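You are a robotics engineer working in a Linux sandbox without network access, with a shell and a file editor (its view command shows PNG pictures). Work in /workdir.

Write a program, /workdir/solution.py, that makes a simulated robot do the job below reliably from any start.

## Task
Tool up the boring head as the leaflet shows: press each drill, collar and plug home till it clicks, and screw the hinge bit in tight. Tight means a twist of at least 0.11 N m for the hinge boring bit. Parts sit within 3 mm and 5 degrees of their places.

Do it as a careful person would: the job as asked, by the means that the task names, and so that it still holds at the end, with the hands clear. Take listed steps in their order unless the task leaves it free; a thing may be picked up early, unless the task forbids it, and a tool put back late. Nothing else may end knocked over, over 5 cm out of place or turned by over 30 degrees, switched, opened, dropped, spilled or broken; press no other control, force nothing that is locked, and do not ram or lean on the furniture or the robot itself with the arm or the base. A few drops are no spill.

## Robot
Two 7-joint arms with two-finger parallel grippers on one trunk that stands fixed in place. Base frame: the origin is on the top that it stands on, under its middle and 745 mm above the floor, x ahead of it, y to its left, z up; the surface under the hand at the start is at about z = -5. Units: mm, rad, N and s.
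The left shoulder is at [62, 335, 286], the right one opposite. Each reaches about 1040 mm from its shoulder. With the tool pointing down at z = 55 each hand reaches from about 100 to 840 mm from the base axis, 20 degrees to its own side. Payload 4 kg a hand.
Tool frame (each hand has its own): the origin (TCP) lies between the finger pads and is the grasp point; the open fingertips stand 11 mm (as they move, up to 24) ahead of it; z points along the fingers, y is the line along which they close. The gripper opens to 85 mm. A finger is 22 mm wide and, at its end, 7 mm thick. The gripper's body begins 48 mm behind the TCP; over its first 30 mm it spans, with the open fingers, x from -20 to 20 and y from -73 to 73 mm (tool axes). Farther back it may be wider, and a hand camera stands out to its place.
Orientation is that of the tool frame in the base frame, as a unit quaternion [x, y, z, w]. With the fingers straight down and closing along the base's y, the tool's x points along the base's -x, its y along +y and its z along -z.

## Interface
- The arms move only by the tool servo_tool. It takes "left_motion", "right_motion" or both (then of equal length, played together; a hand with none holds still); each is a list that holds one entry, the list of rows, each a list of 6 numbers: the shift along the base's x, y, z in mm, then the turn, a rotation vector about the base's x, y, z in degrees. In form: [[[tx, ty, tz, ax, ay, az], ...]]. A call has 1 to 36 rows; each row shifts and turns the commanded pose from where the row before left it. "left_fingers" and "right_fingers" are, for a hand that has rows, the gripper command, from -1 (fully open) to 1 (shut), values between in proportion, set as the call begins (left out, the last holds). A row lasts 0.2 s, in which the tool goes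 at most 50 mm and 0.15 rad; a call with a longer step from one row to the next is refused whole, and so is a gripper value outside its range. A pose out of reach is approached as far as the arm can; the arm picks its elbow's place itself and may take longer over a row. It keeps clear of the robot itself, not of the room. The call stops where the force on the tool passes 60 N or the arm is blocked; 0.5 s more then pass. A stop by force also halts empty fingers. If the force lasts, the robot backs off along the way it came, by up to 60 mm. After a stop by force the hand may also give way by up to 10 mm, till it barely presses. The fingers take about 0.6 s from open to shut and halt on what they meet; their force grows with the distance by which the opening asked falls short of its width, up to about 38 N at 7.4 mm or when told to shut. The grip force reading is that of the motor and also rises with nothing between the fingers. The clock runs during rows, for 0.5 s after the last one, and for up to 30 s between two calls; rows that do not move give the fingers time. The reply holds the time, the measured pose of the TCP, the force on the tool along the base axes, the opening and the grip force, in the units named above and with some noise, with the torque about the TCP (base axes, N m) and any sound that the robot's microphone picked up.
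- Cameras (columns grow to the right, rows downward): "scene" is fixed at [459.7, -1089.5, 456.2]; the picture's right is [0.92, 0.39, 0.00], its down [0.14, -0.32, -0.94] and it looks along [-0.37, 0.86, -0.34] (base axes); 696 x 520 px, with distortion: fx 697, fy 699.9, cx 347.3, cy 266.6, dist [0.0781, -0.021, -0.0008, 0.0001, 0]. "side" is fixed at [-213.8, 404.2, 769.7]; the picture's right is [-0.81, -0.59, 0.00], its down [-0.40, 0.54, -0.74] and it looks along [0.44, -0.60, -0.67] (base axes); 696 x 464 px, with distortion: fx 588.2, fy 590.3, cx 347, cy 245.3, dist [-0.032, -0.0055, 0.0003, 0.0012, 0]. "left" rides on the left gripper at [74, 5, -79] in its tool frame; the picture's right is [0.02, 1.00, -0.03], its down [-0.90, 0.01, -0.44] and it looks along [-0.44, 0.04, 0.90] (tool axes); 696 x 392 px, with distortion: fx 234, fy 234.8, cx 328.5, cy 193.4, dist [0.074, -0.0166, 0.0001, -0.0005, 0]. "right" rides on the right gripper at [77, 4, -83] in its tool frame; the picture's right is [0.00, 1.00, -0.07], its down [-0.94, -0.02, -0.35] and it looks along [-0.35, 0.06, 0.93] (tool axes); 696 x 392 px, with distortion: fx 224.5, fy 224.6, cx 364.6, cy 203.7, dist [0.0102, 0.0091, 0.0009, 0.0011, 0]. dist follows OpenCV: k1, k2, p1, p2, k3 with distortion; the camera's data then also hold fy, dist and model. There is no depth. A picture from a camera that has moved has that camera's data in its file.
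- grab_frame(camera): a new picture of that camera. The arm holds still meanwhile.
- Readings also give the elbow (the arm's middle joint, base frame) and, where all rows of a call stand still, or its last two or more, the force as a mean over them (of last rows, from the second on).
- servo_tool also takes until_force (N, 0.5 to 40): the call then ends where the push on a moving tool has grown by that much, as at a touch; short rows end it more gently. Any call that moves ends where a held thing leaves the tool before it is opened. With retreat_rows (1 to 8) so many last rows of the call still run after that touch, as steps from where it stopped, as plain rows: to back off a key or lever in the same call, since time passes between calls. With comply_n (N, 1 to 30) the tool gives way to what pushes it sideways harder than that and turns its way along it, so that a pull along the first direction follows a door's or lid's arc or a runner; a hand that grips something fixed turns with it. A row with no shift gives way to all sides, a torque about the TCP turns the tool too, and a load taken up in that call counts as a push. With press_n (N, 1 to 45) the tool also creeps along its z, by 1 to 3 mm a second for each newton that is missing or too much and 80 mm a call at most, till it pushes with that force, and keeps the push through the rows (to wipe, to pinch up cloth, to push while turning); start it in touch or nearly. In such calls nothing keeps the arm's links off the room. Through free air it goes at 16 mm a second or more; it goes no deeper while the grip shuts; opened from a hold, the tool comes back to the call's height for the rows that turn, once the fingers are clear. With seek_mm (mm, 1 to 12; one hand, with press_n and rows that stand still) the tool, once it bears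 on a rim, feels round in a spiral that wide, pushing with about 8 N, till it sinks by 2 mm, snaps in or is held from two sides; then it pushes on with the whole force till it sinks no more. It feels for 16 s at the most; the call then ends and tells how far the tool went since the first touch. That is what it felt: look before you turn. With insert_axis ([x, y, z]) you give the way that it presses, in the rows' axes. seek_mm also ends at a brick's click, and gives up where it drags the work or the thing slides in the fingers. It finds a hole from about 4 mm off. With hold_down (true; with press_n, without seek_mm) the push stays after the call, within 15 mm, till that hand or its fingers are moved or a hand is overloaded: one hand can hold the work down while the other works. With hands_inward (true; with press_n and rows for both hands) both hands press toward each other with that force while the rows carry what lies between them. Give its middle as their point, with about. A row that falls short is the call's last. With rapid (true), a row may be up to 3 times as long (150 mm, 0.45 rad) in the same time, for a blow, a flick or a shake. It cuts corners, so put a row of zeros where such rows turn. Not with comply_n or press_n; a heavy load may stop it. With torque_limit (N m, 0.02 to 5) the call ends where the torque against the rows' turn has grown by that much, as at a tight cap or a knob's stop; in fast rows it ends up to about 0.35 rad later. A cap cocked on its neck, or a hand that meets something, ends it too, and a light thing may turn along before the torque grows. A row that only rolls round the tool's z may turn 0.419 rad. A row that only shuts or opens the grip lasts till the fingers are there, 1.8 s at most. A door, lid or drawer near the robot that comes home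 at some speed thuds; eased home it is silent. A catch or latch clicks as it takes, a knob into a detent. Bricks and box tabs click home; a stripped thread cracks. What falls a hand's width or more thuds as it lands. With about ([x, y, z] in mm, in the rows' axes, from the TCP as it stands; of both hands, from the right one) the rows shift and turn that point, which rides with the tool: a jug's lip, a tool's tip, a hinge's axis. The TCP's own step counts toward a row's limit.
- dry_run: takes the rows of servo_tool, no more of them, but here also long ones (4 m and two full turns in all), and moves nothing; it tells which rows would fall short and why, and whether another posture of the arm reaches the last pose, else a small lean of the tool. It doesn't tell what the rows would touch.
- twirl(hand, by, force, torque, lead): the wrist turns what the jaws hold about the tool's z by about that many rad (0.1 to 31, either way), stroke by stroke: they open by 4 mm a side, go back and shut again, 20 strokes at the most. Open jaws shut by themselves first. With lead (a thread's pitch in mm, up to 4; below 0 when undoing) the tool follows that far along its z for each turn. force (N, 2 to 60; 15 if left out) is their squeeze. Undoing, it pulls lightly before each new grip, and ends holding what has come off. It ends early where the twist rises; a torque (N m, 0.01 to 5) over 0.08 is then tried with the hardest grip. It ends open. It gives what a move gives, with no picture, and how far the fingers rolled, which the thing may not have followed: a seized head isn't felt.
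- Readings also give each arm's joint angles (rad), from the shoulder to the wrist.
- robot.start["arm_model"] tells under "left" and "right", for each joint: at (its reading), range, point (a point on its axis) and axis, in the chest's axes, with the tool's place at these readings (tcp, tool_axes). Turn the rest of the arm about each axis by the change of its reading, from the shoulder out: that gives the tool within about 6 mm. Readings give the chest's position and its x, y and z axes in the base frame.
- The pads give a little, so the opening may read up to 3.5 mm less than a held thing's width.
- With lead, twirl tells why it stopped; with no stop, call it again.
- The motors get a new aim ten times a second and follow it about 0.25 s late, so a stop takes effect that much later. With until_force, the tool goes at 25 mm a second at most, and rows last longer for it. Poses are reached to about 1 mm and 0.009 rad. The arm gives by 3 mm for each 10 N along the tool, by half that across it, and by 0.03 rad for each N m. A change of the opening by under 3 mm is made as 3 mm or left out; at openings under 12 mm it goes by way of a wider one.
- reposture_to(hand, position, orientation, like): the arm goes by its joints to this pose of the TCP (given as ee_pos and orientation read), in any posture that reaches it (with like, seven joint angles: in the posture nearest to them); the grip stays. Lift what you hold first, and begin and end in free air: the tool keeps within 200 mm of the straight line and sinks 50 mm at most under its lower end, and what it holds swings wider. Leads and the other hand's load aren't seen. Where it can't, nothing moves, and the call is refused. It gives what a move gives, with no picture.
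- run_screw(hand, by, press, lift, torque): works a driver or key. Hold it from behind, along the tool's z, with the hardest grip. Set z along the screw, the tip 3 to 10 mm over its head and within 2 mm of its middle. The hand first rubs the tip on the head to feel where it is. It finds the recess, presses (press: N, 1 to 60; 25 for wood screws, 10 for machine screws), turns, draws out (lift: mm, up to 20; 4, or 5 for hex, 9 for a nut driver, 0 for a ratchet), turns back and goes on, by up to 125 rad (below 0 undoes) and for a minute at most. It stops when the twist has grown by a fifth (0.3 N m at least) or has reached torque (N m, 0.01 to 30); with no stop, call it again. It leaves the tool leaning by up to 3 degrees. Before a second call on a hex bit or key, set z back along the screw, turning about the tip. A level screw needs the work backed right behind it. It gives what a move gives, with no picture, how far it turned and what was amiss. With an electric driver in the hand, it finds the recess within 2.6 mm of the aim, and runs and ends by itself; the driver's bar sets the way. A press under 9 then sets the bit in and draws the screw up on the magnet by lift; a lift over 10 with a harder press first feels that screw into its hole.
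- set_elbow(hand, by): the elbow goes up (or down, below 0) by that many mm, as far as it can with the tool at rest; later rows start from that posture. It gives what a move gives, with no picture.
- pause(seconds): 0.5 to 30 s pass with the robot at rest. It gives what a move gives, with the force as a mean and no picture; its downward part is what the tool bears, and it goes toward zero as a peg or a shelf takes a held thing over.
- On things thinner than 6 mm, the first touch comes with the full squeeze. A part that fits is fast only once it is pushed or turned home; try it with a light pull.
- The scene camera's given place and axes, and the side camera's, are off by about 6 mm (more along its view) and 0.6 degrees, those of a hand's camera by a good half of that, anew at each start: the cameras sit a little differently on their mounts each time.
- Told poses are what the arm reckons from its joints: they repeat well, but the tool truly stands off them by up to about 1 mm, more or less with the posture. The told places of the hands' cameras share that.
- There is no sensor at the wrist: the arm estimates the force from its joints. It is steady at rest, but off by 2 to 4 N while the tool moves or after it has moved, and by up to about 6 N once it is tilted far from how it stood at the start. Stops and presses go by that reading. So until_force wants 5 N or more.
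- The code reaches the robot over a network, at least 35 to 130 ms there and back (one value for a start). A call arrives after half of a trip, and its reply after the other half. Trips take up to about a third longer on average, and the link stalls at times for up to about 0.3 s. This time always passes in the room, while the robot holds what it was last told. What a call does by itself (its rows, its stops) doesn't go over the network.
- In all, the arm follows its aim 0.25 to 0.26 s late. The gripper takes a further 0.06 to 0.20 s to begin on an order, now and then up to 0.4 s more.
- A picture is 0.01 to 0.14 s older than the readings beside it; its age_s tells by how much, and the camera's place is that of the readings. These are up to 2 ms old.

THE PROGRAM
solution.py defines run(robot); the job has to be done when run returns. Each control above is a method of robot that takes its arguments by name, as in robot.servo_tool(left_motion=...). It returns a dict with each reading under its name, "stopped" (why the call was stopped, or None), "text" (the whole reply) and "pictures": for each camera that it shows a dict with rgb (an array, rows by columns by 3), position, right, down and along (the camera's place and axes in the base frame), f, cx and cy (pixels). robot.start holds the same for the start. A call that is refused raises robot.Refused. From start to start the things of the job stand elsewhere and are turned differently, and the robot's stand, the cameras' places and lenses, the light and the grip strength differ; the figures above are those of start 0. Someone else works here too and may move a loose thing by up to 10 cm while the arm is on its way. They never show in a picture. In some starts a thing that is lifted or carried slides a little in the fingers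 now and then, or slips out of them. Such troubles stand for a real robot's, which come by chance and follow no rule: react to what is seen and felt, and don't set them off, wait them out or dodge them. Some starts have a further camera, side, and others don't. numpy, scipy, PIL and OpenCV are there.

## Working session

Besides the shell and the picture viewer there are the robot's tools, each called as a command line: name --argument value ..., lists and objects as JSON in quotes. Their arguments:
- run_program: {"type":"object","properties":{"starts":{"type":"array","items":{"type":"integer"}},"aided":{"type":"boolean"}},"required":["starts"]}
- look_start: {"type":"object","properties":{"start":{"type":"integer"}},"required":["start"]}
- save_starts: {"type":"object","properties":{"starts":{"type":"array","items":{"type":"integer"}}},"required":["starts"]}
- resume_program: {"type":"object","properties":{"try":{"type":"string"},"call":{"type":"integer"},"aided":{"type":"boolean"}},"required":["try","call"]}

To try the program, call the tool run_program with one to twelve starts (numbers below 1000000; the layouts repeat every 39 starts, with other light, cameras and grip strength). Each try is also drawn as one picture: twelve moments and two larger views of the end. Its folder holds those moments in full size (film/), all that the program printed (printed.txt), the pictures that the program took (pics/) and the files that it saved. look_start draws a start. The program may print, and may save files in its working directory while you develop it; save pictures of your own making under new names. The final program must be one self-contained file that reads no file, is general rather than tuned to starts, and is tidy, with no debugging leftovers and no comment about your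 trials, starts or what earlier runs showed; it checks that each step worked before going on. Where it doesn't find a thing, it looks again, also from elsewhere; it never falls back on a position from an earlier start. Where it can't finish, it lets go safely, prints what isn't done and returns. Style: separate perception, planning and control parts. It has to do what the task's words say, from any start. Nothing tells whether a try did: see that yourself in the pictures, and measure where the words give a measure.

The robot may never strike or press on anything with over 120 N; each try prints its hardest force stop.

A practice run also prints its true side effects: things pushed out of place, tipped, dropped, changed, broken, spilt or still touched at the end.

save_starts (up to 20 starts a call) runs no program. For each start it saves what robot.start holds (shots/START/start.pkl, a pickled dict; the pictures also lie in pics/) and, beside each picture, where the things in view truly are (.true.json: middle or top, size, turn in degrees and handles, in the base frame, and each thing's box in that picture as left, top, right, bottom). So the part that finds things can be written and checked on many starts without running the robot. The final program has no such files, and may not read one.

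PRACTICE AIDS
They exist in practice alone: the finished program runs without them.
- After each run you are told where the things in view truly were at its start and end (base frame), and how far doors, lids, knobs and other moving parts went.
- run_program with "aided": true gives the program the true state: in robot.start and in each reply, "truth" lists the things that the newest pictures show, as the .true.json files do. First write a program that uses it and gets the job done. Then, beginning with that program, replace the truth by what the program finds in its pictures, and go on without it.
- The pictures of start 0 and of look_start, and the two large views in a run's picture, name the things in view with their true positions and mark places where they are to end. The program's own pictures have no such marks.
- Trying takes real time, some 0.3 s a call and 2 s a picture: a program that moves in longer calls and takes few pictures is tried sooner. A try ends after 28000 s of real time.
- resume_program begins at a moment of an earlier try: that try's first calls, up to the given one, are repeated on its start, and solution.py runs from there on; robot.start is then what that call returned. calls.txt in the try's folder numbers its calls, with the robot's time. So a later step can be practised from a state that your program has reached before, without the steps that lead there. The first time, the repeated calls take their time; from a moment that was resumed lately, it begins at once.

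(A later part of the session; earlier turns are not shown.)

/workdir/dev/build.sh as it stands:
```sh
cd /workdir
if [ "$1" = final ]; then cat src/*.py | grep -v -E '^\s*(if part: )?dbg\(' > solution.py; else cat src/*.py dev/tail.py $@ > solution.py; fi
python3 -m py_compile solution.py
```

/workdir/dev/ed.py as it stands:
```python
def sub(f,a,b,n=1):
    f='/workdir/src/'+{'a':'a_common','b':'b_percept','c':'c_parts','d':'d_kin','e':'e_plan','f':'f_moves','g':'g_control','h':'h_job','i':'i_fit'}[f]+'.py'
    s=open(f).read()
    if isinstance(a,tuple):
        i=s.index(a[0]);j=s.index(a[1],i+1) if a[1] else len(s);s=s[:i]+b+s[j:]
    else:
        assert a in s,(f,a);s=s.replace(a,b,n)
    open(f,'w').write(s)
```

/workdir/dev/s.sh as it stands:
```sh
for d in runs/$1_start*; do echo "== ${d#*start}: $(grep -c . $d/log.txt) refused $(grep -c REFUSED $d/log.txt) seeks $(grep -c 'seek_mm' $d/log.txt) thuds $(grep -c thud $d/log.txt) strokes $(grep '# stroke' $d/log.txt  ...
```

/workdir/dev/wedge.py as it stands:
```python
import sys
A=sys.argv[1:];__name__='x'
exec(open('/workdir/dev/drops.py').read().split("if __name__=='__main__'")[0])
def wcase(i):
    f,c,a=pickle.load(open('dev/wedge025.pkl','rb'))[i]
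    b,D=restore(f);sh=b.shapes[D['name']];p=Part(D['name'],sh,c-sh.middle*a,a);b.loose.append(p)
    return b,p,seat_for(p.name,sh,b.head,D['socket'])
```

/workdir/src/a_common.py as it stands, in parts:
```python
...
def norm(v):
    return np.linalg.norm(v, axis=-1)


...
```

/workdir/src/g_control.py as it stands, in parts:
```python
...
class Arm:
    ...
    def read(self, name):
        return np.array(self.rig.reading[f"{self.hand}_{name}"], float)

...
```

```bash
cd /workdir && grep -n -B7 -A3 "fell short" runs/031_start202/log.txt | cut -c1-230 | head -60
```

```text
215-180 301s/324 servo l motion=[0,0,-3,0,0,0,3] -> [287.0, -154.6, 109.6] F [-2.1, 6.9, 23.2] T 0.09 o 14.5 
216-181 302s/325 servo l motion=[0,0,-3,0,0,0,3] -> [286.6, -155.0, 108.9] F [-2.8, 8.3, 27.5] T 0.09 o 14.5 
217-182 303s/326 servo l motion=[0,0,-3,0,0,0,3] -> [286.7, -155.5, 107.0] F [-2.6, 8.7, 27.6] T 0.09 o 14.5 
218-183 305s/327 servo l motion=[0,0,-3,0,0,0,3] -> [286.4, -155.6, 105.5] F [-2.2, 8.2, 28.9] T 0.07 o 14.5 
219-184 306s/328 servo l motion=[0,0,-3,0,0,0,3] -> [286.4, -155.6, 105.5] F [-2.9, 10.3, 34.6] T 0.06 o 14.5 
220-185 307s/329 servo l motion=[0,0,-3,0,0,0,3] -> [286.4, -155.6, 105.5] F [-3.5, 12.0, 39.9] T 0.04 o 14.5 
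221-186 308s/330 servo l motion=[0,0,-1.5,0,0,0,2] -> [286.4, -155.6, 105.5] F [-3.7, 12.8, 41.8] T 0.06 o 14.5 
222:!! the left arm fell short of [ 287. -155.   81.]
223-187 LOOK left view 29
224-# in hand thin black drill 0.22 0.22 [ 0.75  0.05 -0.11  0.64]
225-188 310s/333 repos l  -> [302.3, -107.2, 125.6] F [2.9, 1.6, 2.3] T 0.17 o 0.0 {'stopped': 'the held thing left the tool; the commanded pose is now the measured o', 'dq': 0.39, 'q': [0.78, 0.67, -0.44, 1.59, 0.3, 0.92, 0.63]}
--
303-257 408s/400 servo l motion=[0,0,-3,0,0,0,3] -> [290.9, -185.1, 109.1] F [-1.2, 2.1, 15.4] T -0.11 o 14.5 
304-258 409s/401 servo l motion=[0,0,-3,0,0,0,3] -> [290.9, -185.2, 109.1] F [-1.7, 3.2, 18.8] T -0.11 o 14.5 
305-259 410s/402 servo l motion=[0,0,-3,0,0,0,3] -> [290.9, -185.5, 108.8] F [-2.5, 5.1, 23.5] T -0.11 o 14.5 
306-260 412s/403 servo l motion=[0,0,-3,0,0,0,3] -> [290.6, -185.8, 107.8] F [-3.1, 7.1, 27.5] T -0.09 o 14.5 
307-261 413s/404 servo l motion=[0,0,-3,0,0,0,3] -> [290.8, -186.1, 105.9] F [-2.8, 5.5, 28.1] T -0.03 o 14.5 
308-262 414s/405 servo l motion=[0,0,-3,0,0,0,3] -> [290.8, -186.3, 105.4] F [-4.0, 7.4, 33.2] T -0.05 o 14.5 
309-263 415s/406 servo l motion=[0,0,-3,0,0,0,3] -> [290.9, -186.3, 105.0] F [-4.7, 9.0, 38.0] T -0.05 o 14.5 
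310:!! the left arm fell short of [ 291. -184.   82.]
311-264 LOOK left view 35
312-# in hand thin orange drill 0.2 0.26 [-5.06 -0.3   0.18 -3.03]
313-265 417s/408 repos l  -> [290.0, -185.4, 200.4] F [1.6, -0.3, -0.3] T -0.08 o 14.5 {'dq': 0.02, 'q': [1.17, 0.68, 0.04, 1.22, -0.03, 1.24, -2.58]}
--
344-292 465s/438 servo l motion=[0,0,-3,0,0,0,3] -> [290.9, -184.3, 109.0] F [-1.9, 5.6, 15.7] T 0.17 o 14.8 
345-293 466s/439 servo l motion=[0,0,-3,0,0,0,3] -> [290.9, -184.3, 108.9] F [-2.6, 7.6, 20.6] T 0.17 o 14.8 
346-294 467s/440 servo l motion=[0,0,-3,0,0,0,3] -> [291.4, -185.0, 107.7] F [-2.9, 7.4, 22.2] T 0.17 o 14.5 
347-295 469s/441 servo l motion=[0,0,-3,0,0,0,3] -> [291.3, -185.0, 107.0] F [-3.4, 7.9, 25.9] T 0.16 o 14.5 
348-296 470s/442 servo l motion=[0,0,-3,0,0,0,3] -> [291.4, -185.5, 105.5] F [-2.7, 8.8, 27.9] T 0.2 o 14.5 
349-297 471s/443 servo l motion=[0,0,-3,0,0,0,3] -> [291.3, -185.5, 105.5] F [-2.5, 11.0, 33.1] T 0.19 o 14.5 
350-298 472s/444 servo l motion=[0,0,-3,0,0,0,3] -> [291.4, -185.5, 105.4] F [-3.1, 12.9, 38.1] T 0.17 o 14.5 
351:!! the left arm fell short of [ 291. -184.   82.]
352-299 LOOK left view 38
353-# in hand thin orange drill 0.22 0.22 [-4.88 -0.07 -0.31  2.66]
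354-300 474s/446 repos l  -> [292.9, -186.4, 200.2] F [1.7, 0.4, -0.1] T 0.03 o 14.5 {'dq': 0.01, 'q': [1.13, 0.69, -0.04, 1.21, 0.03, 1.24, -0.0]}
--
389-329 529s/487 servo l motion=[0,0,-3,0,0,0,3] -> [291.4, -182.8, 109.4] F [-1.8, 4.6, 14.9] T -0.01 o 14.5 
390-330 530s/488 servo l motion=[0,0,-3,0,0,0,3] -> [291.3, -183.0, 109.3] F [-2.4, 4.7, 19.2] T -0.01 o 14.5 
391-331 531s/488 servo l motion=[0,0,-3,0,0,0,3] -> [291.2, -183.1, 109.1] F [-2.9, 6.4, 23.7] T -0.02 o 14.5 
392-332 532s/489 servo l motion=[0,0,-3,0,0,0,3] -> [290.8, -183.5, 107.8] F [-3.5, 7.0, 26.3] T -0.01 o 14.5 
393-333 534s/490 servo l motion=[0,0,-3,0,0,0,3] -> [291.0, -183.6, 105.8] F [-3.5, 7.5, 28.4] T 0.0 o 14.5 
394-334 535s/494 servo l motion=[0,0,-3,0,0,0,3] -> [291.0, -183.6, 105.7] F [-4.0, 8.1, 32.9] T 0.0 o 14.5 
395-335 536s/495 servo l motion=[0,0,-3,0,0,0,3] -> [291.0, -183.6, 105.7] F [-4.7, 9.8, 37.8] T -0.01 o 14.5 
396:!! the left arm fell short of [ 291. -183.   82.]
397-336 LOOK left view 41
398-# in hand thin orange drill 0.22 0.25 [-3.28 -0.   -0.25  3.02]
399-337 538s/498 repos l  -> [290.7, -183.9, 200.2] F [0.9, 0.3, 0.0] T 0.0 o 14.5 {'dq': 0.01, 'q': [1.09, 0.67, -0.09, 1.26, 0.04, 1.19, 0.78]}
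--
430-364 585s/528 servo l motion=[0,0,-3,0,0,0,3] -> [291.2, -184.8, 108.9] F [-1.1, 5.1, 13.6] T 0.12 o 14.5 
431-365 586s/529 servo l motion=[0,0,-3,0,0,0,3] -> [291.2, -184.8, 108.9] F [-1.6, 7.1, 18.6] T 0.12 o 14.5 
432-366 587s/530 servo l motion=[0,0,-3,0,0,0,3] -> [291.1, -184.8, 108.8] F [-2.4, 9.3, 23.4] T 0.12 o 14.5 
433-367 588s/531 servo l motion=[0,0,-3,0,0,0,3] -> [291.3, -185.1, 107.5] F [-2.7, 7.7, 26.5] T 0.1 o 14.5 
434-368 590s/532 servo l motion=[0,0,-3,0,0,0,3] -> [291.9, -185.6, 105.4] F [-0.9, 8.2, 28.5] T 0.1 o 14.5 
435-369 591s/532 servo l motion=[0,0,-3,0,0,0,3] -> [291.9, -185.6, 105.3] F [-2.0, 10.5, 33.4] T 0.1 o 14.5 
436-370 592s/534 servo l motion=[0,0,-3,0,0,0,3] -> [291.9, -185.6, 105.3] F [-2.6, 12.3, 38.4] T 0.1 o 14.5 
437:!! the left arm fell short of [ 291. -184.   82.]
438-371 LOOK left view 44
439-# in hand thin orange drill 0.19 0.26 [-4.76 -0.39 -0.13 -1.1 ]
440-372 594s/536 repos l  -> [292.2, -185.4, 200.3] F [0.8, 0.0, -0.4] T 0.03 o 14.5 {'dq': 0.02, 'q': [0.93, 0.72, -0.42, 1.21, 0.29, 1.26, 2.7]}
--
```

```bash
cd /workdir && sed -n 203,222p runs/031_start202/log.txt | cut -c1-260; grep -n "would meet" -B3 -A4 runs/027_start176/log.txt | cut -c1-260 | head -30
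```

```text
168 280s/308 servo l motion=[0,0,22,0,0,0,6] until_f=40 -> [221.2, 133.5, 69.0] F [1.3, 0.4, -0.5] T 0.16 o 14.5 
169 282s/309 servo l motion=[-0.6,-0.5,50,0,0,0,4] -> [220.2, 132.8, 119.7] F [1.4, 0.0, 0.7] T 0.18 o 14.5 
170 284s/310 repos l  -> [221.1, 133.4, 200.1] F [0.7, 0.7, 0.0] T 0.01 o 14.5 {'dq': 0.0, 'q': [-0.39, 0.32, -1.52, 2.2, 0.4, 0.96, 0.84]}
171 286s/312 repos l  -> [273.1, -10.3, 218.2] F [1.7, 0.5, -0.1] T -0.02 o 14.5 {'dq': 0.01, 'q': [0.26, 0.48, -0.95, 1.77, 0.32, 1.08, 0.74]}
172 288s/314 repos l  -> [286.4, -155.5, 200.1] F [0.4, 1.5, 0.3] T 0.07 o 14.5 {'dq': 0.01, 'q': [0.9, 0.66, -0.41, 1.33, 0.26, 1.2, 0.62]}
173 289s/315 repos l  -> [286.9, -155.6, 180.2] F [0.2, 1.0, 0.0] T 0.14 o 14.5 {'dq': 0.01, 'q': [0.9, 0.68, -0.4, 1.36, 0.27, 1.15, 0.61]}
174 292s/317 servo l motion=[0,0,-47.3,0,0,0,11] until_f=8 -> [286.9, -154.7, 132.8] F [0.9, 0.5, 0.0] T 0.13 o 14.5 
175 295s/319 servo l motion=[0,0,-16,0,0,0,10] until_f=6 -> [287.0, -154.5, 115.8] F [0.4, 2.1, 0.1] T 0.19 o 14.5 
176 296s/320 servo l motion=[0,0,-7.2,0,0,0,3] until_f=12 -> [287.1, -154.6, 109.8] F [0.5, -0.3, 2.3] T 0.09 o 14.5 
177 297s/321 servo l motion=[0,0,-3,0,0,0,3] -> [287.1, -154.6, 109.7] F [-0.1, 1.4, 7.4] T 0.09 o 14.5 
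178 298s/322 servo l motion=[0,0,-3,0,0,0,3] -> [287.1, -154.6, 109.7] F [-0.7, 3.3, 12.7] T 0.09 o 14.5 
179 300s/323 servo l motion=[0,0,-3,0,0,0,3] -> [287.1, -154.6, 109.6] F [-1.2, 4.7, 17.2] T 0.09 o 14.5 
180 301s/324 servo l motion=[0,0,-3,0,0,0,3] -> [287.0, -154.6, 109.6] F [-2.1, 6.9, 23.2] T 0.09 o 14.5 
181 302s/325 servo l motion=[0,0,-3,0,0,0,3] -> [286.6, -155.0, 108.9] F [-2.8, 8.3, 27.5] T 0.09 o 14.5 
182 303s/326 servo l motion=[0,0,-3,0,0,0,3] -> [286.7, -155.5, 107.0] F [-2.6, 8.7, 27.6] T 0.09 o 14.5 
183 305s/327 servo l motion=[0,0,-3,0,0,0,3] -> [286.4, -155.6, 105.5] F [-2.2, 8.2, 28.9] T 0.07 o 14.5 
184 306s/328 servo l motion=[0,0,-3,0,0,0,3] -> [286.4, -155.6, 105.5] F [-2.9, 10.3, 34.6] T 0.06 o 14.5 
185 307s/329 servo l motion=[0,0,-3,0,0,0,3] -> [286.4, -155.6, 105.5] F [-3.5, 12.0, 39.9] T 0.04 o 14.5 
186 308s/330 servo l motion=[0,0,-1.5,0,0,0,2] -> [286.4, -155.6, 105.5] F [-3.7, 12.8, 41.8] T 0.06 o 14.5 
!! the left arm fell short of [ 287. -155.   81.]
624-514 955s/771 repos l  -> [312.2, -106.1, 155.8] F [-0.7, 0.5, -1.3] T 0.14 o 31.2 {'dq': 0.01, 'q': [1.05, 0.58, 0.2, 1.61, -0.37, 0.96, -1.65]}
625-515 957s/773 repos l  -> [304.7, -254.8, 220.6] F [-0.2, 1.7, -2.2] T 0.07 o 31.2 {'dq': 0.03, 'q': [1.26, 0.76, 0.37, 1.05, -0.44, 1.28, -2.22]}
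626-516 960s/775 repos l  -> [191.3, -359.9, 277.4] F [-0.8, 0.8, -2.0] T 0.12 o 31.2 {'dq': 0.03, 'q': [1.49, 0.95, 0.56, 0.5, -0.52, 1.59, -2.78]}
627:517 962s/776 servo l motion=[0,0,-139.6,0,0,0,29] until_f=8 -> [190.7, -359.8, 246.7] F [-1.9, 1.5, -1.6] T 0.17 o 31.2 {'left hand out of reach, approached as far as the arm can': 'row 7 (row 7: the arm would meet the other arm; short by 4.0 mm and 0.0 ra
628-518 965s/778 servo l motion=[0,0,-16.4,0,0,0,12] until_f=6 -> [190.8, -359.8, 246.4] F [-1.9, 1.5, -1.6] T 0.17 o 31.2 
629-# touch 124.58942183178915
630-519 968s/780 servo l motion=[0,0,156,0,0,0,21] -> [190.8, -358.2, 331.6] F [0.2, 1.5, -1.3] T 0.04 o 31.2 {'left hand out of reach, approached as far as the arm can': 'row 12 (row 12: joint 4 at its end (1 is at the shoulder); short by 9.0 mm and 0.0 rad)'
631-!! the hinge bit did not go in
--
660-543 1008s/808 repos l  -> [253.9, -108.0, 273.8] F [0.4, 1.8, -3.0] T -0.12 o 32.4 {'dq': 0.01, 'q': [1.66, 0.36, 0.8, 1.65, -0.44, 1.1, -2.1]}
661-544 1010s/809 repos l  -> [257.3, -259.6, 310.3] F [-0.6, 1.9, -0.7] T 0.13 o 32.4 {'dq': 0.05, 'q': [1.6, 0.66, 0.8, 1.07, -0.59, 1.36, -2.42]}
662-545 1012s/811 repos l  -> [191.6, -359.6, 277.6] F [0.2, 1.3, -1.7] T 0.03 o 32.4 {'dq': 0.05, 'q': [1.55, 0.97, 0.82, 0.52, -0.74, 1.62, -2.72]}
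663:546 1014s/813 servo l motion=[0,0,-139.6,0,0,0,29] until_f=8 -> [190.5, -359.8, 246.5] F [0.1, 0.2, -2.2] T 0.05 o 32.4 {'left hand out of reach, approached as far as the arm can': 'row 7 (row 7: the arm would meet the other arm; short by 4.0 mm and 0.0 ra
664-547 1017s/815 servo l motion=[0,0,-16.4,0,0,0,12] until_f=6 -> [190.7, -359.9, 246.8] F [0.0, 0.2, -2.1] T 0.05 o 32.4 
665-# touch 124.98942183178916
666-548 1021s/817 servo l motion=[0,0,156,0,0,0,21] -> [191.0, -358.1, 332.1] F [-1.2, 0.8, -1.9] T 0.09 o 32.4 {'left hand out of reach, approached as far as the arm can': 'row 12 (row 12: joint 4 at its end (1 is at the shoulder); short by 9.0 mm and 0.0 rad
667-!! the hinge bit did not go in
--
695-571 1058s/843 repos l  -> [253.4, -109.1, 273.8] F [-0.4, 2.4, -1.8] T 0.04 o 31.2 {'dq': 0.02, 'q': [1.66, 0.36, 0.8, 1.64, -0.43, 1.1, -2.11]}
696-572 1061s/844 repos l  -> [257.0, -259.2, 309.9] F [-1.8, 0.8, -2.1] T 0.29 o 31.2 {'dq': 0.05, 'q': [1.59, 0.67, 0.8, 1.07, -0.58, 1.36, -2.42]}
697-573 1063s/846 repos l  -> [191.6, -360.1, 277.7] F [-0.4, 1.3, -1.2] T 0.24 o 31.2 {'dq': 0.06, 'q': [1.54, 0.98, 0.81, 0.5, -0.74, 1.64, -2.73]}
698:574 1065s/848 servo l motion=[0,0,-139.6,0,0,0,29] until_f=8 -> [191.0, -359.8, 247.1] F [-1.3, 1.7, -0.8] T 0.11 o 31.2 {'left hand out of reach, approached as far as the arm can': 'row 7 (row 7: the arm would meet the other arm; short by 4.0 mm and 0.0 r
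699-575 1068s/850 servo l motion=[0,0,-16.4,0,0,0,12] until_f=6 -> [191.2, -359.8, 247.3] F [-1.3, 1.6, -0.8] T 0.1 o 31.2 
700-# touch 125.48942183178916
701-576 1071s/853 servo l motion=[0,0,156,0,0,0,21] -> [190.4, -358.0, 332.2] F [-0.1, 0.7, -1.8] T 0.12 o 31.2 {'left hand out of reach, approached as far as the arm can': 'row 12 (row 12: joint 4 at its end (1 is at the shoulder); short by 9.0 mm and 0.0 rad
702-!! the hinge bit did not go in
--
730-599 1110s/879 repos l  -> [255.1, -108.9, 274.3] F [-0.8, 1.5, -1.1] T 0.14 o 32.4 {'dq': 0.03, 'q': [1.65, 0.36, 0.79, 1.65, -0.44, 1.1, -2.1]}
731-600 1112s/880 repos l  -> [258.4, -259.4, 310.1] F [-0.7, 1.0, -2.9] T -0.01 o 32.4 {'dq': 0.06, 'q': [1.59, 0.66, 0.79, 1.08, -0.58, 1.36, -2.42]}
732-601 1114s/882 repos l  -> [191.3, -359.8, 277.6] F [0.3, 1.9, -0.7] T 0.15 o 32.4 {'dq': 0.08, 'q': [1.54, 0.97, 0.79, 0.52, -0.72, 1.62, -2.72]}
```

```bash
cd /workdir && PYTHONPATH=dev python3 - <<'E'
from ed import sub
sub('g', '> 7 + 0.4 * norm(self.read("force")):', '> 8 + self.MOST_GIVE * norm(self.read("force")):')
sub('g', '    HARDEST_PRESS = 50.0\n', '    HARDEST_PRESS = 50.0\n    MOST_GIVE = 1.5\n')
E
sh dev/build.sh; sh dev/s.sh 031 110 60 | grep -v "fell short" | sed -n 1,40p; cat src/h_job.py
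```

```text
== 159: 851 refused 0 seeks 0 thuds 1 strokes 3.14 0.34 25.1 touch 6.95 
1 the thin black drill slipped in the fingers
1 the right arm stopped on its way: stopped (right hand): the held thing left the tool; the commanded pose is
== 176: 743 refused 0 seeks 2 thuds 0 strokes 1.72 0.48 22.1 touch 5.78 
== 177: 732 refused 0 seeks 0 thuds 0 strokes 0.06 0.8 25.6 touch 6.81 
2 the hinge bit is not where it was
== 202: 1935 refused 0 seeks 9 thuds 0 strokes 2.43 0.8 18.1 touch 5.39 
1 the left arm stopped on its way: stopped (left hand): the held thing left the tool; the commanded pose is n
1 the thin orange drill is not where it was
== 206: 648 refused 0 seeks 1 thuds 1 strokes 2.78 0.7 18.5 touch 5.16 
1 the right arm stopped on its way: stopped (right hand): the held thing left the tool; the commanded pose is
== 207: 663 refused 0 seeks 1 thuds 0 strokes 0.79 0.78 25.9 touch 6.08 
== 209: 677 refused 0 seeks 1 thuds 0 strokes 0.24 1.6 19.1 touch 5.35 
1 the plug is not where it was
== 210: 722 refused 1 seeks 0 thuds 0 strokes 0.24 0.74 19.1 touch 5.36 
1 the hinge bit is not where it was
== 213: 2032 refused 0 seeks 6 thuds 0 strokes 0.26 0.4 18.6 touch 5.36 
1 the left arm stopped on its way: stopped (left hand): the held thing left the tool; the commanded pose is n
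3 the thin black drill is not where it was
== 214: 677 refused 0 seeks 1 thuds 0 strokes 1.24 0.74 24.3 touch 7.16 
1 the thin black drill slipped in the fingers
== 217: 695 refused 0 seeks 3 thuds 0 strokes 1.49 1.32 20.3 touch 6.00 
1 the plug slipped in the fingers
1 the hinge bit did not go in
== 218: 631 refused 1 seeks 0 thuds 0 strokes 2.83 0.7 21.7 touch 5.78 
# ======================================================================================
# The job
# ======================================================================================

# The leaflet's steps: each part with its socket, counted from the end away from the hinge spindle.
STEPS = (("thick black drill", 0), ("thin black drill", 2), ("thin orange drill", 3), ("thin black drill", 4),
         ("thin orange drill", 5), ("thin black drill", 6), ("thick orange drill", 7),
         ("plug", 1), ("plug", 8), ("collar", 0), ("collar", 7), ("hinge bit", 9))


class Bench:
    """What is known of the workplace, and the arms' ways of moving and looking about in it."""

    def __init__(self, rig):
        self.rig = rig
        self.head = self.leaflet = None
        self.shapes = {}
        self.trays, self.holes, self.loose, self.fitted, self.views = [], [], [], [], []
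        self.unsure, self.empty_grips = [], []

    def furniture(self):
        """The large solids that have been found."""
        solids = robot_solids() + [tray.solid for tray in self.trays]
        if self.head:
            solids += self.head.solids() + room_solids(self.head)
        return solids + (self.leaflet.solids() if self.leaflet else [])

    def unexplored(self):
        """The room that things not yet found might fill."""
        if not self.head:
            return [Solid.box(BASE, [-900, -1500, -100], [1500, 1200, 295])]
        solids = [solid for part in self.unsure for solid in part.solids()]
        solids += [] if self.leaflet else [Solid.box(self.head.frame, [-450, 110, -100], [450, 600, 215])]
        return solids + ([] if self.holes else [Solid.box(self.head.frame, [-450, -90, -100], [450, 90, 10])])

    @contextmanager
    def keeping_clear_of(self, part):
        """Bars the room of a part that may or may not be there."""
        self.unsure.append(part)
        try:
            yield
        finally:
            self.unsure.remove(part)

    def loose_named(self, name):
        return [part for part in self.loose if part.name == name]

    def part_solids(self, without=None):
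        return [solid for part in self.loose + self.fitted if part is not without for solid in part.solids()]

    def space(self, arm, without=None, ahead=False):
        """An arm's space as it is now or, planning ahead, with the other arm parked."""
        other = self.rig.other(arm)
        solids = self.furniture() + arm_solids(other.model, self.parked(other) if ahead else other.joints)
        groups = arm.hold.spheres() if arm.hold else hand_spheres(round(arm.opening))
        return Space(arm.model, solids, self.unexplored() + self.part_solids(without), groups, arm.refused)

    def move_joints(self, arm, q, pose=None):
        """Brings an arm to a posture, by another way if the robot refuses one."""
        for tries_left in (4, 3, 2, 1, 0):
            try:
                return arm.travel(self.space(arm).path(arm.joints, q), pose)
            except Refusal:
                if not tries_left:
                    raise

    def go(self, arm, pose, q=None):
        self.park(self.rig.other(arm))
        if q is None:
            q, _ = self.space(arm).posture_for([pose], arm.joints)
        if q is None:
            raise Setback(f"the {arm.hand} arm cannot reach {pose.p.round()}")
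        self.move_joints(arm, q, pose)

    def parked(self, arm):
        """The posture of an arm that is folded upright, with its hand away from the other arm."""
        bearing = -1.4
        if arm.hand == "left":
            for bearing in self.head.yaw + np.arange(np.pi / 2 + 0.2, np.pi, 0.05):
                if self.head.frame.local(arm.model.shoulder + 270 * heading(bearing))[0] < -620:
                    break
        q = arm.model.signs * [bearing, -0.1, 0, 1.75, 0, 1.5, 0]
        q[6] = np.clip(arm.joints[6], -2.0, 2.0)
        return q

    def park(self, arm):
        if norm(arm.joints - self.parked(arm)) > 0.3:
            self.move_joints(arm, self.parked(arm))

    def look_from(self, arm, pose, q=None):
        self.go(arm, pose, q)
        arm.rest()
        self.views.append(arm.look())
        return self.views[-1]

    def rise(self):
        for arm in self.rig.arms.values():
            for height, inward in ((335, 10), (370, 50)):
                p = arm.aim.p + inward * unit((arm.model.shoulder - arm.aim.p) * [1, 1, 0])
                arm.glide(Pose(np.append(p[:2], max(p[2], height)), arm.aim.R))

    def locate_head(self):
        arm = self.rig.arms["left"]
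        for x, y, yaw in ((290, -170, 0.2), (230, -210, -0.05), (230, -130, 0.55), (330, -230, 0.0), (330, -130, 0.5),
                          (190, -180, 0.2), (270, -270, -0.25), (400, -180, 0.25), (290, -40, 0.8)):
            with tolerated():
                head = find_head(self.look_from(arm, Pose(np.array([x, y, 335.0]), pointing_down(yaw))), -5.0)
                if head and head.faces_robot:
                    self.head = head
                    return
        raise Setback("the boring head was not found")

    def locate_leaflet(self):
        """If it is not found, the room where it might stand stays barred."""
        frame = self.head.frame
        for places, distance in (((-90, 70), 380), ((-180, 0, 180), 420)):
            for along in places:
                self.look_at(frame.world([along, 230, 20]), distance, frame.R @ [0, -0.6, 0.8])
            self.leaflet = find_leaflet(self.views[-3:], self.head)
            if self.leaflet:
                return

    def locate_tray(self, side):
        for looks in ([], [(325 * side, v, 240) for v in (-70, 70)], [(u * side, 0, 280) for u in (250, 400)]):
            self.look_over(looks)
            tray = find_tray(self.views, self.head, side)
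            if tray:
                return tray
        raise Setback("a tray was not found")

    def calibrate_cameras(self):
        for _ in range(3):
            for side, arm in zip((-1, 1), self.rig.arms.values()):
                self.varied_looks(arm, 7)
                self.look_over([(150 * side, 90, 300), (150 * side, -90, 300), (325 * side, 0, 220), (400 * side, 0, 330)])
            head, error = calibrate(self.views, self.head)
            dbg('head', head.vector(), error)
            if error < 0.6:
                self.head = head
                return balance_colours(self.views, head)
        raise Setback("the sockets of the head could not be measured")

    def varied_looks(self, arm, count):
        """Looks at the head from as different sides as the arm can manage."""
        self.park(self.rig.other(arm))
        space = self.space(arm)
        rng = np.random.default_rng(len(self.views))
        poses = [sighting_pose(self.head.frame.world([rng.uniform(-110, 110), 0, 0]),
                               pointing_down(rng.uniform(-np.pi, np.pi), rng.uniform(-0.6, 0.3), rng.uniform(-0.45, 0.45)),
                               rng.uniform(165, 230)) for _ in range(250)]
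        poses = [p for p, room in zip(poses, space.hand_room(poses)) if room > 25]
        options = [(p, q) for p in poses for q, _ in [space.posture_for([p], arm.joints)]
                   if q is not None and space.effort(q[None], q)[0] < 0.2 and space.arm_room(q[None])[0] > 20]
        if not options:
            return
        traits = np.array([[*p.R[:, 0], *2 * p.R[:, 2], *p.p / 150] for p, _ in options])
        chosen = [int(np.argmin([norm(q - arm.joints) for _, q in options]))]
        while len(chosen) < count:
            chosen.append(int(norm(traits[:, None] - traits[chosen]).min(axis=1).argmax()))
        chosen = set(chosen)
        while chosen:
            nearest = min(chosen, key=lambda i: norm(options[i][1] - arm.joints))
            chosen.remove(nearest)
            with tolerated():
                self.look_from(arm, *options[nearest])

    def look_at(self, target, distance, side=UP, arms=None):
        """Takes a picture of a place, from about this distance and as nearly from `side` as can be.
        None if no arm can."""
        sides = [unit(side)] + [unit(heading(a) * np.tan(lean) + UP) for lean in (0.25, 0.55, 0.85)
                                for a in np.arange(8) * np.pi / 4 + lean]
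        sides = [s for s in sides if all(solid.entry(target + distance * s, -s) > distance - 25 for solid in self.furniture())]
        options = []
        for arm in arms or self.rig.arms.values():
            space = self.space(arm, ahead=True)
            poses, costs = [], []
            for s in sides or [UP]:
                for yaw in np.arange(10) * np.pi / 5:
                    axes = swing(pointing_down(yaw) @ SIGHT, -s) @ pointing_down(yaw)
                    for factor in (1.0, 1.25):
                        poses.append(sighting_pose(target, axes, distance * factor))
                        stale = any(norm(view.pose.p - poses[-1].world(CAMERA)) < 0.25 * distance for view in self.views[-3:])
                        costs.append(4 * angle_between(s, side) + 6 * (factor - 1) + angle_between(axes[:, 2], -UP) + 4 * stale)
            options += [(cost, arm, space, pose) for cost, pose, room in zip(costs, poses, space.hand_room(poses)) if room > 18]
        plans = []
        for cost, arm, space, pose in sorted(options, key=lambda o: o[0]):
            if len(plans) > 3 and cost + 0.5 > min(p[0] for p in plans):
                break
            q, effort = space.posture_for([pose], arm.joints)
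            if q is not None:
                plans.append((cost + effort, arm, pose, q))
        for _, arm, pose, q in sorted(plans, key=lambda p: p[0])[:4]:
            with tolerated():
                return self.look_from(arm, pose, q)
        return None

    def look_over(self, spots):
        """Pictures of places given in the head's frame, each with its distance."""
        for u, v, distance in spots:
            self.look_at(self.head.frame.world([u, v, -80]), distance)

    def survey(self):
        """Finds the head, the leaflet, the trays and the parts, and calibrates the hand cameras."""
        self.rise()
        self.locate_head()
        self.locate_leaflet()
        self.calibrate_cameras()
        self.shapes = {name: Shape(sections, self.head.scale) for name, sections in SECTIONS.items()}
        self.trays = [self.locate_tray(side) for side in (-1, 1)]
        doubtful = self.recognise(self.views, self.head.frame.p, 640, 0.33)
        self.holes = [place for tray in self.trays for place in tray.places if self.has_hole(place)]
        for part in doubtful[:4]:
            if self.is_new(part):
                self.examine(part, 0.27)
        dbg('holes', len(self.holes), 'missing', self.missing())
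        for name in self.missing():
            if name in self.missing():
                self.search(name, None)

    def has_hole(self, place):
        if any(norm(part.p - place) < 3 and part.shape.foot < 0 for part in self.loose):
            return True
        views = sorted(self.views, key=lambda view: norm(view.pose.p - place))[:5]
        found = [find_hole(view, place, 5.4 * self.head.scale, 2.5) for view in views if view.sees(place[None])[0]]
        return sum(hole is not None for hole in found) > 1 and not self.taken(place)

    def missing(self):
        names = [name for name, _ in STEPS]
        for part in self.loose + self.fitted:
            if part.name in names:
                names.remove(part.name)
        return names

    def taken(self, place):
        return bool(self.part_solids()) and Obstacles(self.part_solids()).distances(place[None] + 8 * UP).min() < 5

    def part_at(self, views, place, fit, least):
        """The missing part that the views show at a place, or None."""
        names, solids = self.missing(), self.furniture() + self.part_solids()
        if fit is find_in_hole and names:
            names = [name for name, shape in self.shapes.items() if shape.foot < 0]
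        patches = patches_at(views, place + 15 * UP, 62, solids, 6) if names else []
        fits = [fit(patches, name, self.shapes[name], place, solids) for name in sorted(set(names)) if patches]
        fits = [part for part in fits if part.score > least and colours_agree(patches, part)
                and sum(norm(part.centre - spot) < 8 for spot in self.empty_grips) < 2]
        part = max(fits, key=lambda part: part.score, default=None)
        if part: dbg('candidate', part.name, round(part.score, 2), part.centre, part.axis)
        return part if part and part.name in self.missing() else None

    def is_new(self, part):
        return bool(part) and part.name in self.missing() and not self.taken(part.centre - 8 * UP)

    def note(self, part):
        if self.is_new(part):
            dbg('found', part.name, round(part.score, 2), part.centre, part.axis)
            self.loose.append(part)

    def recognise(self, views, middle, reach, sure):
        """Notes the parts that the views show within some reach of a place, in holes or lying about.
        Those lying about with a score under `sure` are given back instead, the likeliest first."""
        for place in np.vstack([tray.places for tray in self.trays] + [self.head.sockets]):
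            if norm((place - middle)[:2]) < reach and not self.taken(place):
                self.note(self.part_at(views, place, find_in_hole, 0.27))
        u, v, _ = self.head.frame.local(middle)
        area = grid(np.arange(-635, 635, 2.5), np.arange(-325, 455, 2.5))
        area = area[np.abs(area[:, 0, 1] - np.clip(v, -300, 400)) < reach][:, np.abs(area[0, :, 0] - np.clip(u, -600, 600)) < reach]
        doubtful = []
        for spot in odd_spots(views, self.head.frame.world(area), self.furniture(), self.part_solids())[:16]:
            part = self.part_at(views, spot, find_resting, 0.16)
            if part and part.score < sure:
                doubtful.append(part)
            else:
                self.note(part)
        doubtful.sort(key=lambda part: -part.score)
        return [part for i, part in enumerate(doubtful) if all(norm(part.centre - p.centre) > 15 for p in doubtful[:i])]

    def examine(self, part, least):
        """Looks closely, from three sides, at what may be a part, and notes it if it is one."""
        across, since = unit(np.cross(part.axis + 0.01 * self.head.frame.R[:, 0], UP)), len(self.views)
        with self.keeping_clear_of(part):
            for side in (across, np.cross(across, UP), -across):
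                self.look_at(part.centre, 170, UP + 0.5 * side)
        if len(self.views) > since + 1:
            place = surface_below(part.centre[None], self.furniture())[0][0]
            place[2] = min(place[2], part.centre[2])
            self.note(self.part_at(self.views[since:], place, find_resting, least))

    def search_rounds(self, last_seen):
        """Series of looks, each with the middle and the reach of the area that it covers, and
        the score that a find must have: close by first, then all over the bench."""
        frame = self.head.frame
        wide = [([(frame.world([u, v, -80]), distance) for u in us for v in vs], frame.p, 640, least) for us, vs, distance, least in
                (((-420, -140, 140, 420), (-120, 110), 300, 0.27), ((520, 280, 0, -280, -520), (-200, 0, 200), 230, 0.24))]
        if last_seen is None:
            return wide
        middle = np.append(last_seen[:2], self.head.bench_z)
        near = [([(middle + aside * heading(a), distance, UP + 0.45 * heading(a)) for a in self.head.yaw + np.radians(angles)],
                 middle, 200 + aside, least) for angles, aside, distance, least in
                (((60, 180, 300), 0, 270, 0.3), ((0, 120, 240), 60, 230, 0.26), ((45, 135, 225, 315), 60, 180, 0.2))]
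        return [near[0], near[1], wide[0], near[2], wide[1]]

    def search(self, name, last_seen):
        """Looks for a part that is not where it was, until one more of this name is known."""
        since, known = len(self.views), len(self.loose_named(name))
        for looks, middle, reach, least in self.search_rounds(last_seen):
            for look in looks:
                self.look_at(*look)
            views = self.views[since:]
            self.loose = [part for part in self.loose if norm((part.p - middle)[:2]) > reach
                          or not is_gone(views, part, self.furniture() + self.part_solids(part))]
            for part in self.recognise(views, middle, reach, np.inf)[:3]:
                if self.is_new(part) and (len(self.loose_named(name)) <= known or part.score > 0.33):
                    self.examine(part, least)
            dbg('missing', self.missing())
            if len(self.loose_named(name)) > known:
                return

    def confirm(self, part, views):
        """Whether a part is seen in its seat, in these views or else in further ones."""
        solids = self.furniture() + self.part_solids()
        for way in (0.6, -0.6, 0.1):
            if is_in_place(views, part, solids):
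                return True
            with self.keeping_clear_of(part):
                view = self.look_at(part.centre, 190, UP + way * self.head.frame.R[:, 1])
            views = views + [view] if view else views
        return is_in_place(views, part, solids)

    def planner(self, part, shunned=()):
        spaces = {hand: (self.space(arm, without=part, ahead=True), arm.joints) for hand, arm in self.rig.arms.items()}
        return Planner(spaces, self.head.frame.R[:, 0], shunned)

    def stations(self, part):
        return way_stations(part, self.head, self.trays, self.holes, self.furniture(), self.part_solids(part))

    def route(self, part, seat, shunned=()):
        holes, flats, beds = self.stations(part)
        return self.planner(part, shunned).route(part, seat, flats if part.name in STEADY else holes, beds)

    def find_again(self, views, part):
        return find_again(views, part, self.furniture() + self.part_solids(part))
```

```bash
cd /workdir && cat dev/x_drop.py; cat dev/d.sh
```

```text
# ---- practice: let parts fall on purpose, to exercise the recovery ----
import copy as _copy
_put, _fit = Fitter.bring, Fitter.fit
_drop = {'todo': False, 'k': 0, 'rng': None}
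def _snap(bench, tag, **more):
    b = _copy.copy(bench); b.views = []; b.rig = None
    rd = {k: v for k, v in bench.rig.reading.items() if k != 'pictures'}; rd['arm_model'] = bench.rig.robot.start['arm_model']
    d = dict(head=b.head.vector(), leaf=(b.leaflet.frame.p, b.leaflet.frame.R, b.leaflet.scale), trays=[(t.frame.p, t.frame.R) for t in b.trays], holes=b.holes,
             loose=[(p.name, p.p, p.axis) for p in b.loose], fitted=[(p.name, p.p, p.axis) for p in b.fitted], reading=rd, n=_state['n'], **more)
    _pickle.dump(d, open(f'{tag}_{_state["n"]:04d}.pkl', 'wb'))
def _put2(self, arm, station, reach):
    if _drop['todo']:
        _drop['todo'] = False
        rng = _drop['rng']
        q1 = self.bench.space(arm).path(arm.joints, reach.posture) if self.bench.park(self.rig.other(arm)) is None else None
        qs = np.vstack([np.linspace(a, b, 30) for a, b in zip([arm.joints] + q1, q1)])
        ps = arm.model.chain(qs)[0]; s = np.append(0, np.cumsum(norm(np.diff(ps, axis=0))))
        i = min(int(np.searchsorted(s, rng.uniform(0, min(0.7 * s[-1], 200)))), len(s) - 1); j = min(int(np.searchsorted(s, s[i] + 35)), len(s) - 1)
        arm.travel(q1[:i // 30] + [qs[i]])
        arm.glide(arm.model.pose(qs[j]), 100, **{arm.hand + '_fingers': float(1 - (arm.opening + 12) / 42.5)})
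        arm.set_opening(0)
        dbg('DROP', arm.hold.part.name, arm.pose.p)
        _snap(self.bench, 'drop', name=arm.hold.part.name, at=arm.pose.p)
        raise Setback('dropped on purpose')
    return _put(self, arm, station, reach)
def _fit2(self):
    name = self.name; socket = int(norm((self.bench.head.sockets - self.seat.part.p)[:, :2]).argmin())
    if _drop['rng'] is None: _drop['rng'] = np.random.default_rng(int(abs(self.bench.head.frame.p[0]) * 1000) + SEED)
    if name == 'collar' and not any(norm(p.p - self.bench.head.sockets[socket]) < 1 for p in self.bench.fitted): return
    _drop['todo'] = True
    try:
        _fit(self); dbg('STEP OK', name, socket)
    except Setback as e:
        print('STEP FAILED', name, socket, e)
        _snap(self.bench, 'fail', name=name, socket=socket)
        stuck = [p for p in self.bench.loose if p.name == name and p not in _drop['orig']]
        for p in stuck: self.bench.loose.remove(p); self.bench.fitted.append(p)
        if not stuck: self.bench.fitted.append(Part(name, self.bench.shapes[name], np.array([0, 0, -500.]), UP))
        for arm in self.rig.arms.values():
            if arm.hold: raise
_survey = Bench.survey
def _survey2(self):
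    _survey(self); _drop['orig'] = list(self.loose)
Fitter.bring, Fitter.fit, Bench.survey = _put2, _fit2, _survey2
SEED = 1
for d in runs/$1_start*; do echo "== ${d#*start} ok $(grep -c 'STEP OK' $d/log.txt)"; awk '$1+0>0{n=$1} /^!!/&&!/on purpose/{print n, $0}' $d/log.txt | sed 's/!! //; s/STEP FAILED/FAILED/; s/no way was found.*/NOROUTE/; s/thin //g; s/thick //g; s/the //g; s/is not where it was/moved/; s/stopped (.* hand): //' | cut -c1-${2:-70} | uniq -c -f1 | sed 's/^ *1 //; s/^ *//' | head -${3:-16} | tr '\n' ';'; echo; done
```

```bash
cd /workdir && sh dev/d.sh 025 60 10 | grep -B1 -E "NOROUTE|FAILED" | cut -c1-400; sh dev/build.sh dev/x_drop.py; cat dev/wedge2.py | head -50
```

```text
== 0 ok 11
2 251 orange drill slipped in fingers;542 black drill could not be gripped;24 829 NOROUTE;1342 FAILED plug 8 plug could not be fitted;1499 collar moved;1572 hinge bit moved;
--
== 26 ok 10
359 FAILED black drill 0 black drill was not found;716 black drill moved;750 black drill is stuck;800 black drill could not be gripped;920 orange drill moved;1017 plug moved;2 1071 right arm stopped on its way: held thing left tool; com;1265 collar slipped in fingers;
--
== 4 ok 5
122 reposture_to was refused: it found no way there; nothing;146 NOROUTE;163 reposture_to was refused: it found no way there; nothing;22 187 NOROUTE;765 FAILED black drill 0 black drill could not be fitted;807 reposture_to was refused: it found no way there; nothing;24 989 NOROUTE;1427 FAILED orange drill 5 orange drill could not be fitted;2 1636 orange drill slipped in fingers;1791 left arm stopp
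exec(open('/workdir/dev/wedge.py').read())
import signal
class TO(Exception): pass
def hh(*a): raise TO()
signal.signal(signal.SIGALRM,hh)
def scase(i):
    rng=np.random.default_rng(i);n=int(rng.integers(39));n=n if n!=26 else 3;b=world(n)
    k=[7,9,11,3,8,10][i//2%6];p,seat=upto(b,k);sh=p.shape;H=b.head
    O=Obstacles([s for s in b.furniture()+b.part_solids(p) if s.pose.p[2]+s.half[2]>H.bench_z+1])
    what=rng.choice(['mast','mast','colR','colR','colL','any'])
    for _ in range(1000):
        c={'mast':[0,0],'colR':[60,-330],'colL':[60,330],'any':H.frame.world([rng.uniform(-400,400),rng.uniform(-50,250),0])[:2]}[what]
        d=heading(rng.uniform(0,6.3));ax=np.cos(sh.lying_slope)*heading(rng.uniform(0,6.3))+np.sin(sh.lying_slope)*UP
        if what!='any' and d@unit(H.frame.world([H.frame.local([*c,0])[0],0,0])-[*c,0])<-0.2: continue
        if 'drill' in p.name and what!='any': ax=unit(np.cross(d,UP)*rng.choice([-1,1])+0.3*ax)
        p.axis=ax;p.p=np.array([*c,H.bench_z+sh.height(sh.lying_slope,sh.middle)])+d*100-sh.middle*ax
        if O.distances(p.edge_points()).min()<1: continue
        for _ in range(100):
            if O.distances(p.edge_points()).min()<-0.5: return b,p,seat,f'{i} L{n} {what} {p.name[-6:]} {p.centre[:2].round()}'
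            p.p=p.p-d
if A and A[0]!='x':
  lo,hi=map(int,A[0].split('-'))
  for i in range(lo+int(A[1]),hi,2):
    b,p,seat,tag=scase(i);out=[];t=time.time();sv=[];signal.alarm(70)
    try:
      for k in range(6):
        try: b.route(p,seat);out.append('ok');break
        except Setback: pass
        try: h,r,s=b.planner(p,sv).shove(p)
        except Setback: out.append('NONE');break
        out.append(f'{h[0]}{norm(s):.0f}');p.p=p.p+s-3*unit(s);sv.append(r.pose)
    except TO: out.append('TIMEOUT')
    signal.alarm(0)
    print(tag if out[-1]!='ok' else '',*out,f'{time.time()-t:.0f}s',end=';\n' if out[-1]!='ok' or i%16>13 else ';',flush=True)
  print()
```

run_program --starts '[0,4,3,21]' --aided true

```text
start 0: the program ran to its end; ended at 2789 s after 1496 calls; force stops 0; side effects: none; picture: runs/032_start0/film.png
truly, at the start (base frame, mm): thin black drill middle [208.0, 168.0, 39.0], turned -93.0 degrees; thin orange drill middle [165.0, -584.0, 39.0], turned -93.0 degrees; thin black drill middle [231.0, -485.0, 39.0], turned -93.0 degrees; thin orange drill middle [266.0, 113.0, 39.0], turned -93.0 degrees; thin black drill middle [269.0, 164.0, 39.0], turned -93.0 degrees; thick black drill middle [202.0, 64.0, 39.0], turned -93.0 degrees; thick orange drill middle [168.0, -533.0, 39.0], turned -93.0 degrees; countersink collar middle [214.0, -534.0, 28.0], turned -101.0 degrees; countersink collar middle [195.0, -571.0, 28.0], turned -102.0 degrees; blanking plug middle [349.0, -3.0, 4.0], turned 99.0 degrees; blanking plug middle [124.0, -207.0, 4.0], turned -131.0 degrees; hinge boring bit middle [332.0, 129.0, 7.0], turned 106.0 degrees; boring head leaflet middle [490.0, -139.0, 132.0], turned -97.0 degrees
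truly, at the end (base frame, mm): thin black drill middle [209.0, -247.0, 102.0], turned -168.0 degrees; thin orange drill middle [211.0, -217.0, 102.0], turned -49.0 degrees; thin black drill middle [213.0, -187.0, 102.0], turned -41.0 degrees; thin orange drill middle [215.0, -157.0, 102.0], turned -66.0 degrees; thin black drill middle [216.0, -127.0, 102.0], turned -169.0 degrees; thick black drill middle [220.0, -67.0, 102.0], turned -77.0 degrees; thick orange drill middle [208.0, -277.0, 102.0], turned -77.0 degrees; countersink collar middle [220.0, -67.0, 111.0], turned -81.0 degrees; countersink collar middle [208.0, -277.0, 111.0], turned 154.0 degrees; blanking plug middle [218.0, -97.0, 83.0], turned 87.0 degrees; blanking plug middle [206.0, -308.0, 83.0], turned 57.0 degrees; hinge boring bit middle [203.0, -356.0, 96.0], turned -43.0 degrees

start 4: the program crashed; ended at 5751 s after 2618 calls; force stops 0; side effects: head drill5 was dropped, not set down; head drill6 was dropped, not set down; picture: runs/032_start4/film.png
truly, at the start (base frame, mm): thin black drill middle [434.0, -396.0, 40.0], turned -53.0 degrees; thin orange drill middle [402.0, -352.0, 40.0], turned -53.0 degrees; thin black drill middle [-20.0, 213.0, 40.0], turned -53.0 degrees; thin orange drill middle [31.0, 252.0, 40.0], turned -53.0 degrees; thin black drill middle [420.0, -270.0, 40.0], turned -53.0 degrees; thick black drill middle [46.0, 125.0, 40.0], turned -53.0 degrees; thick orange drill middle [64.0, 208.0, 40.0], turned -53.0 degrees; countersink collar middle [449.0, -331.0, 28.0], turned -103.0 degrees; countersink collar middle [367.0, -298.0, 28.0], turned 116.0 degrees; blanking plug middle [8.0, 96.0, 3.0], turned -6.0 degrees; blanking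 plug middle [536.0, -382.0, 3.0], turned -132.0 degrees; hinge boring bit middle [-60.0, 246.0, 16.0], turned 138.0 degrees; boring head leaflet middle [380.0, 122.0, 121.0], turned -52.0 degrees
truly, at the end (base frame, mm): thin black drill middle [215.0, -56.0, 106.0], turned -143.0 degrees; thin orange drill middle [196.0, -30.0, 106.0], turned -53.0 degrees; thin black drill middle [55.0, 20.0, 1.0], turned -145.0 degrees; thin orange drill middle [234.0, -81.0, 106.0], turned 127.0 degrees; thin black drill middle [177.0, -5.0, 106.0], turned -28.0 degrees; thick black drill middle [138.0, 47.0, 106.0], turned 127.0 degrees; thick orange drill middle [272.0, -133.0, 106.0], turned -59.0 degrees; countersink collar middle [138.0, 47.0, 116.0], turned -90.0 degrees; countersink collar middle [272.0, -133.0, 116.0], turned -135.0 degrees; blanking plug middle [-55.0, 21.0, 3.0], turned -32.0 degrees; blanking plug middle [157.0, 21.0, 86.0], turned 178.0 degrees; hinge boring bit middle [-60.0, 246.0, 16.0], turned 138.0 degrees; boring head leaflet middle [380.0, 122.0, 121.0], turned -52.0 degrees

start 3: the program ran to its end; ended at 3970 s after 2129 calls; force stops 0; side effects: none; picture: runs/032_start3/film.png
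truly, at the start (base frame, mm): thin black drill middle [459.0, -470.0, 43.0], turned -60.0 degrees; thin orange drill middle [104.0, 136.0, 43.0], turned -60.0 degrees; thin black drill middle [486.0, -516.0, 43.0], turned -60.0 degrees; thin orange drill middle [184.0, 122.0, 43.0], turned -60.0 degrees; thin black drill middle [157.0, 45.0, 43.0], turned -60.0 degrees; thick black drill middle [157.0, 167.0, 43.0], turned -60.0 degrees; thick orange drill middle [486.0, -393.0, 43.0], turned -60.0 degrees; countersink collar middle [499.0, -441.0, 32.0], turned 100.0 degrees; countersink collar middle [457.0, -416.0, 32.0], turned 104.0 degrees; blanking plug middle [127.0, 2.0, 7.0], turned 128.0 degrees; blanking plug middle [605.0, -407.0, 7.0], turned 10.0 degrees; hinge boring bit middle [216.0, 234.0, 10.0], turned -32.0 degrees; boring head leaflet middle [502.0, 59.0, 137.0], turned -47.0 degrees
truly, at the end (base frame, mm): thin black drill middle [274.0, -104.0, 107.0], turned -74.0 degrees; thin orange drill middle [290.0, -130.0, 107.0], turned 15.0 degrees; thin black drill middle [306.0, -157.0, 107.0], turned -70.0 degrees; thin orange drill middle [321.0, -184.0, 107.0], turned -134.0 degrees; thin black drill middle [337.0, -210.0, 107.0], turned -82.0 degrees; thick black drill middle [243.0, -50.0, 108.0], turned -58.0 degrees; thick orange drill middle [352.0, -237.0, 107.0], turned 103.0 degrees; countersink collar middle [243.0, -50.0, 118.0], turned 113.0 degrees; countersink collar middle [352.0, -237.0, 117.0], turned -173.0 degrees; blanking plug middle [259.0, -77.0, 88.0], turned -44.0 degrees; blanking plug middle [368.0, -263.0, 88.0], turned -88.0 degrees; hinge boring bit middle [393.0, -307.0, 101.0], turned 166.0 degrees

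start 21: the program ran to its end; ended at 3120 s after 1613 calls; force stops 0; side effects: none; picture: runs/032_start21/film.png
truly, at the start (base frame, mm): thin black drill middle [9.0, 167.0, 37.0], turned -59.0 degrees; thin orange drill middle [393.0, -484.0, 37.0], turned -59.0 degrees; thin black drill middle [61.0, 198.0, 37.0], turned -59.0 degrees; thin orange drill middle [392.0, -362.0, 37.0], turned -59.0 degrees; thin black drill middle [62.0, 76.0, 37.0], turned -59.0 degrees; thick black drill middle [88.0, 152.0, 37.0], turned -59.0 degrees; thick orange drill middle [366.0, -438.0, 37.0], turned -59.0 degrees; countersink collar middle [428.0, -453.0, 25.0], turned 16.0 degrees; countersink collar middle [400.0, -411.0, 25.0], turned -139.0 degrees; blanking plug middle [108.0, -142.0, 0.0], turned 28.0 degrees; blanking plug middle [228.0, -320.0, 1.0], turned -9.0 degrees; hinge boring bit middle [-19.0, 205.0, 14.0], turned 143.0 degrees; boring head leaflet middle [457.0, -61.0, 130.0], turned -64.0 degrees
truly, at the end (base frame, mm): thin black drill middle [180.0, -73.0, 100.0], turned -74.0 degrees; thin orange drill middle [195.0, -99.0, 100.0], turned -75.0 degrees; thin black drill middle [242.0, -178.0, 100.0], turned -137.0 degrees; thin orange drill middle [227.0, -152.0, 100.0], turned 165.0 degrees; thin black drill middle [211.0, -126.0, 100.0], turned -117.0 degrees; thick black drill middle [149.0, -20.0, 100.0], turned -169.0 degrees; thick orange drill middle [258.0, -205.0, 100.0], turned 16.0 degrees; countersink collar middle [149.0, -20.0, 110.0], turned -82.0 degrees; countersink collar middle [258.0, -205.0, 110.0], turned -37.0 degrees; blanking plug middle [164.0, -46.0, 81.0], turned -180.0 degrees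; blanking plug middle [273.0, -231.0, 81.0], turned 129.0 degrees; hinge boring bit middle [299.0, -274.0, 94.0], turned -61.0 degrees
```

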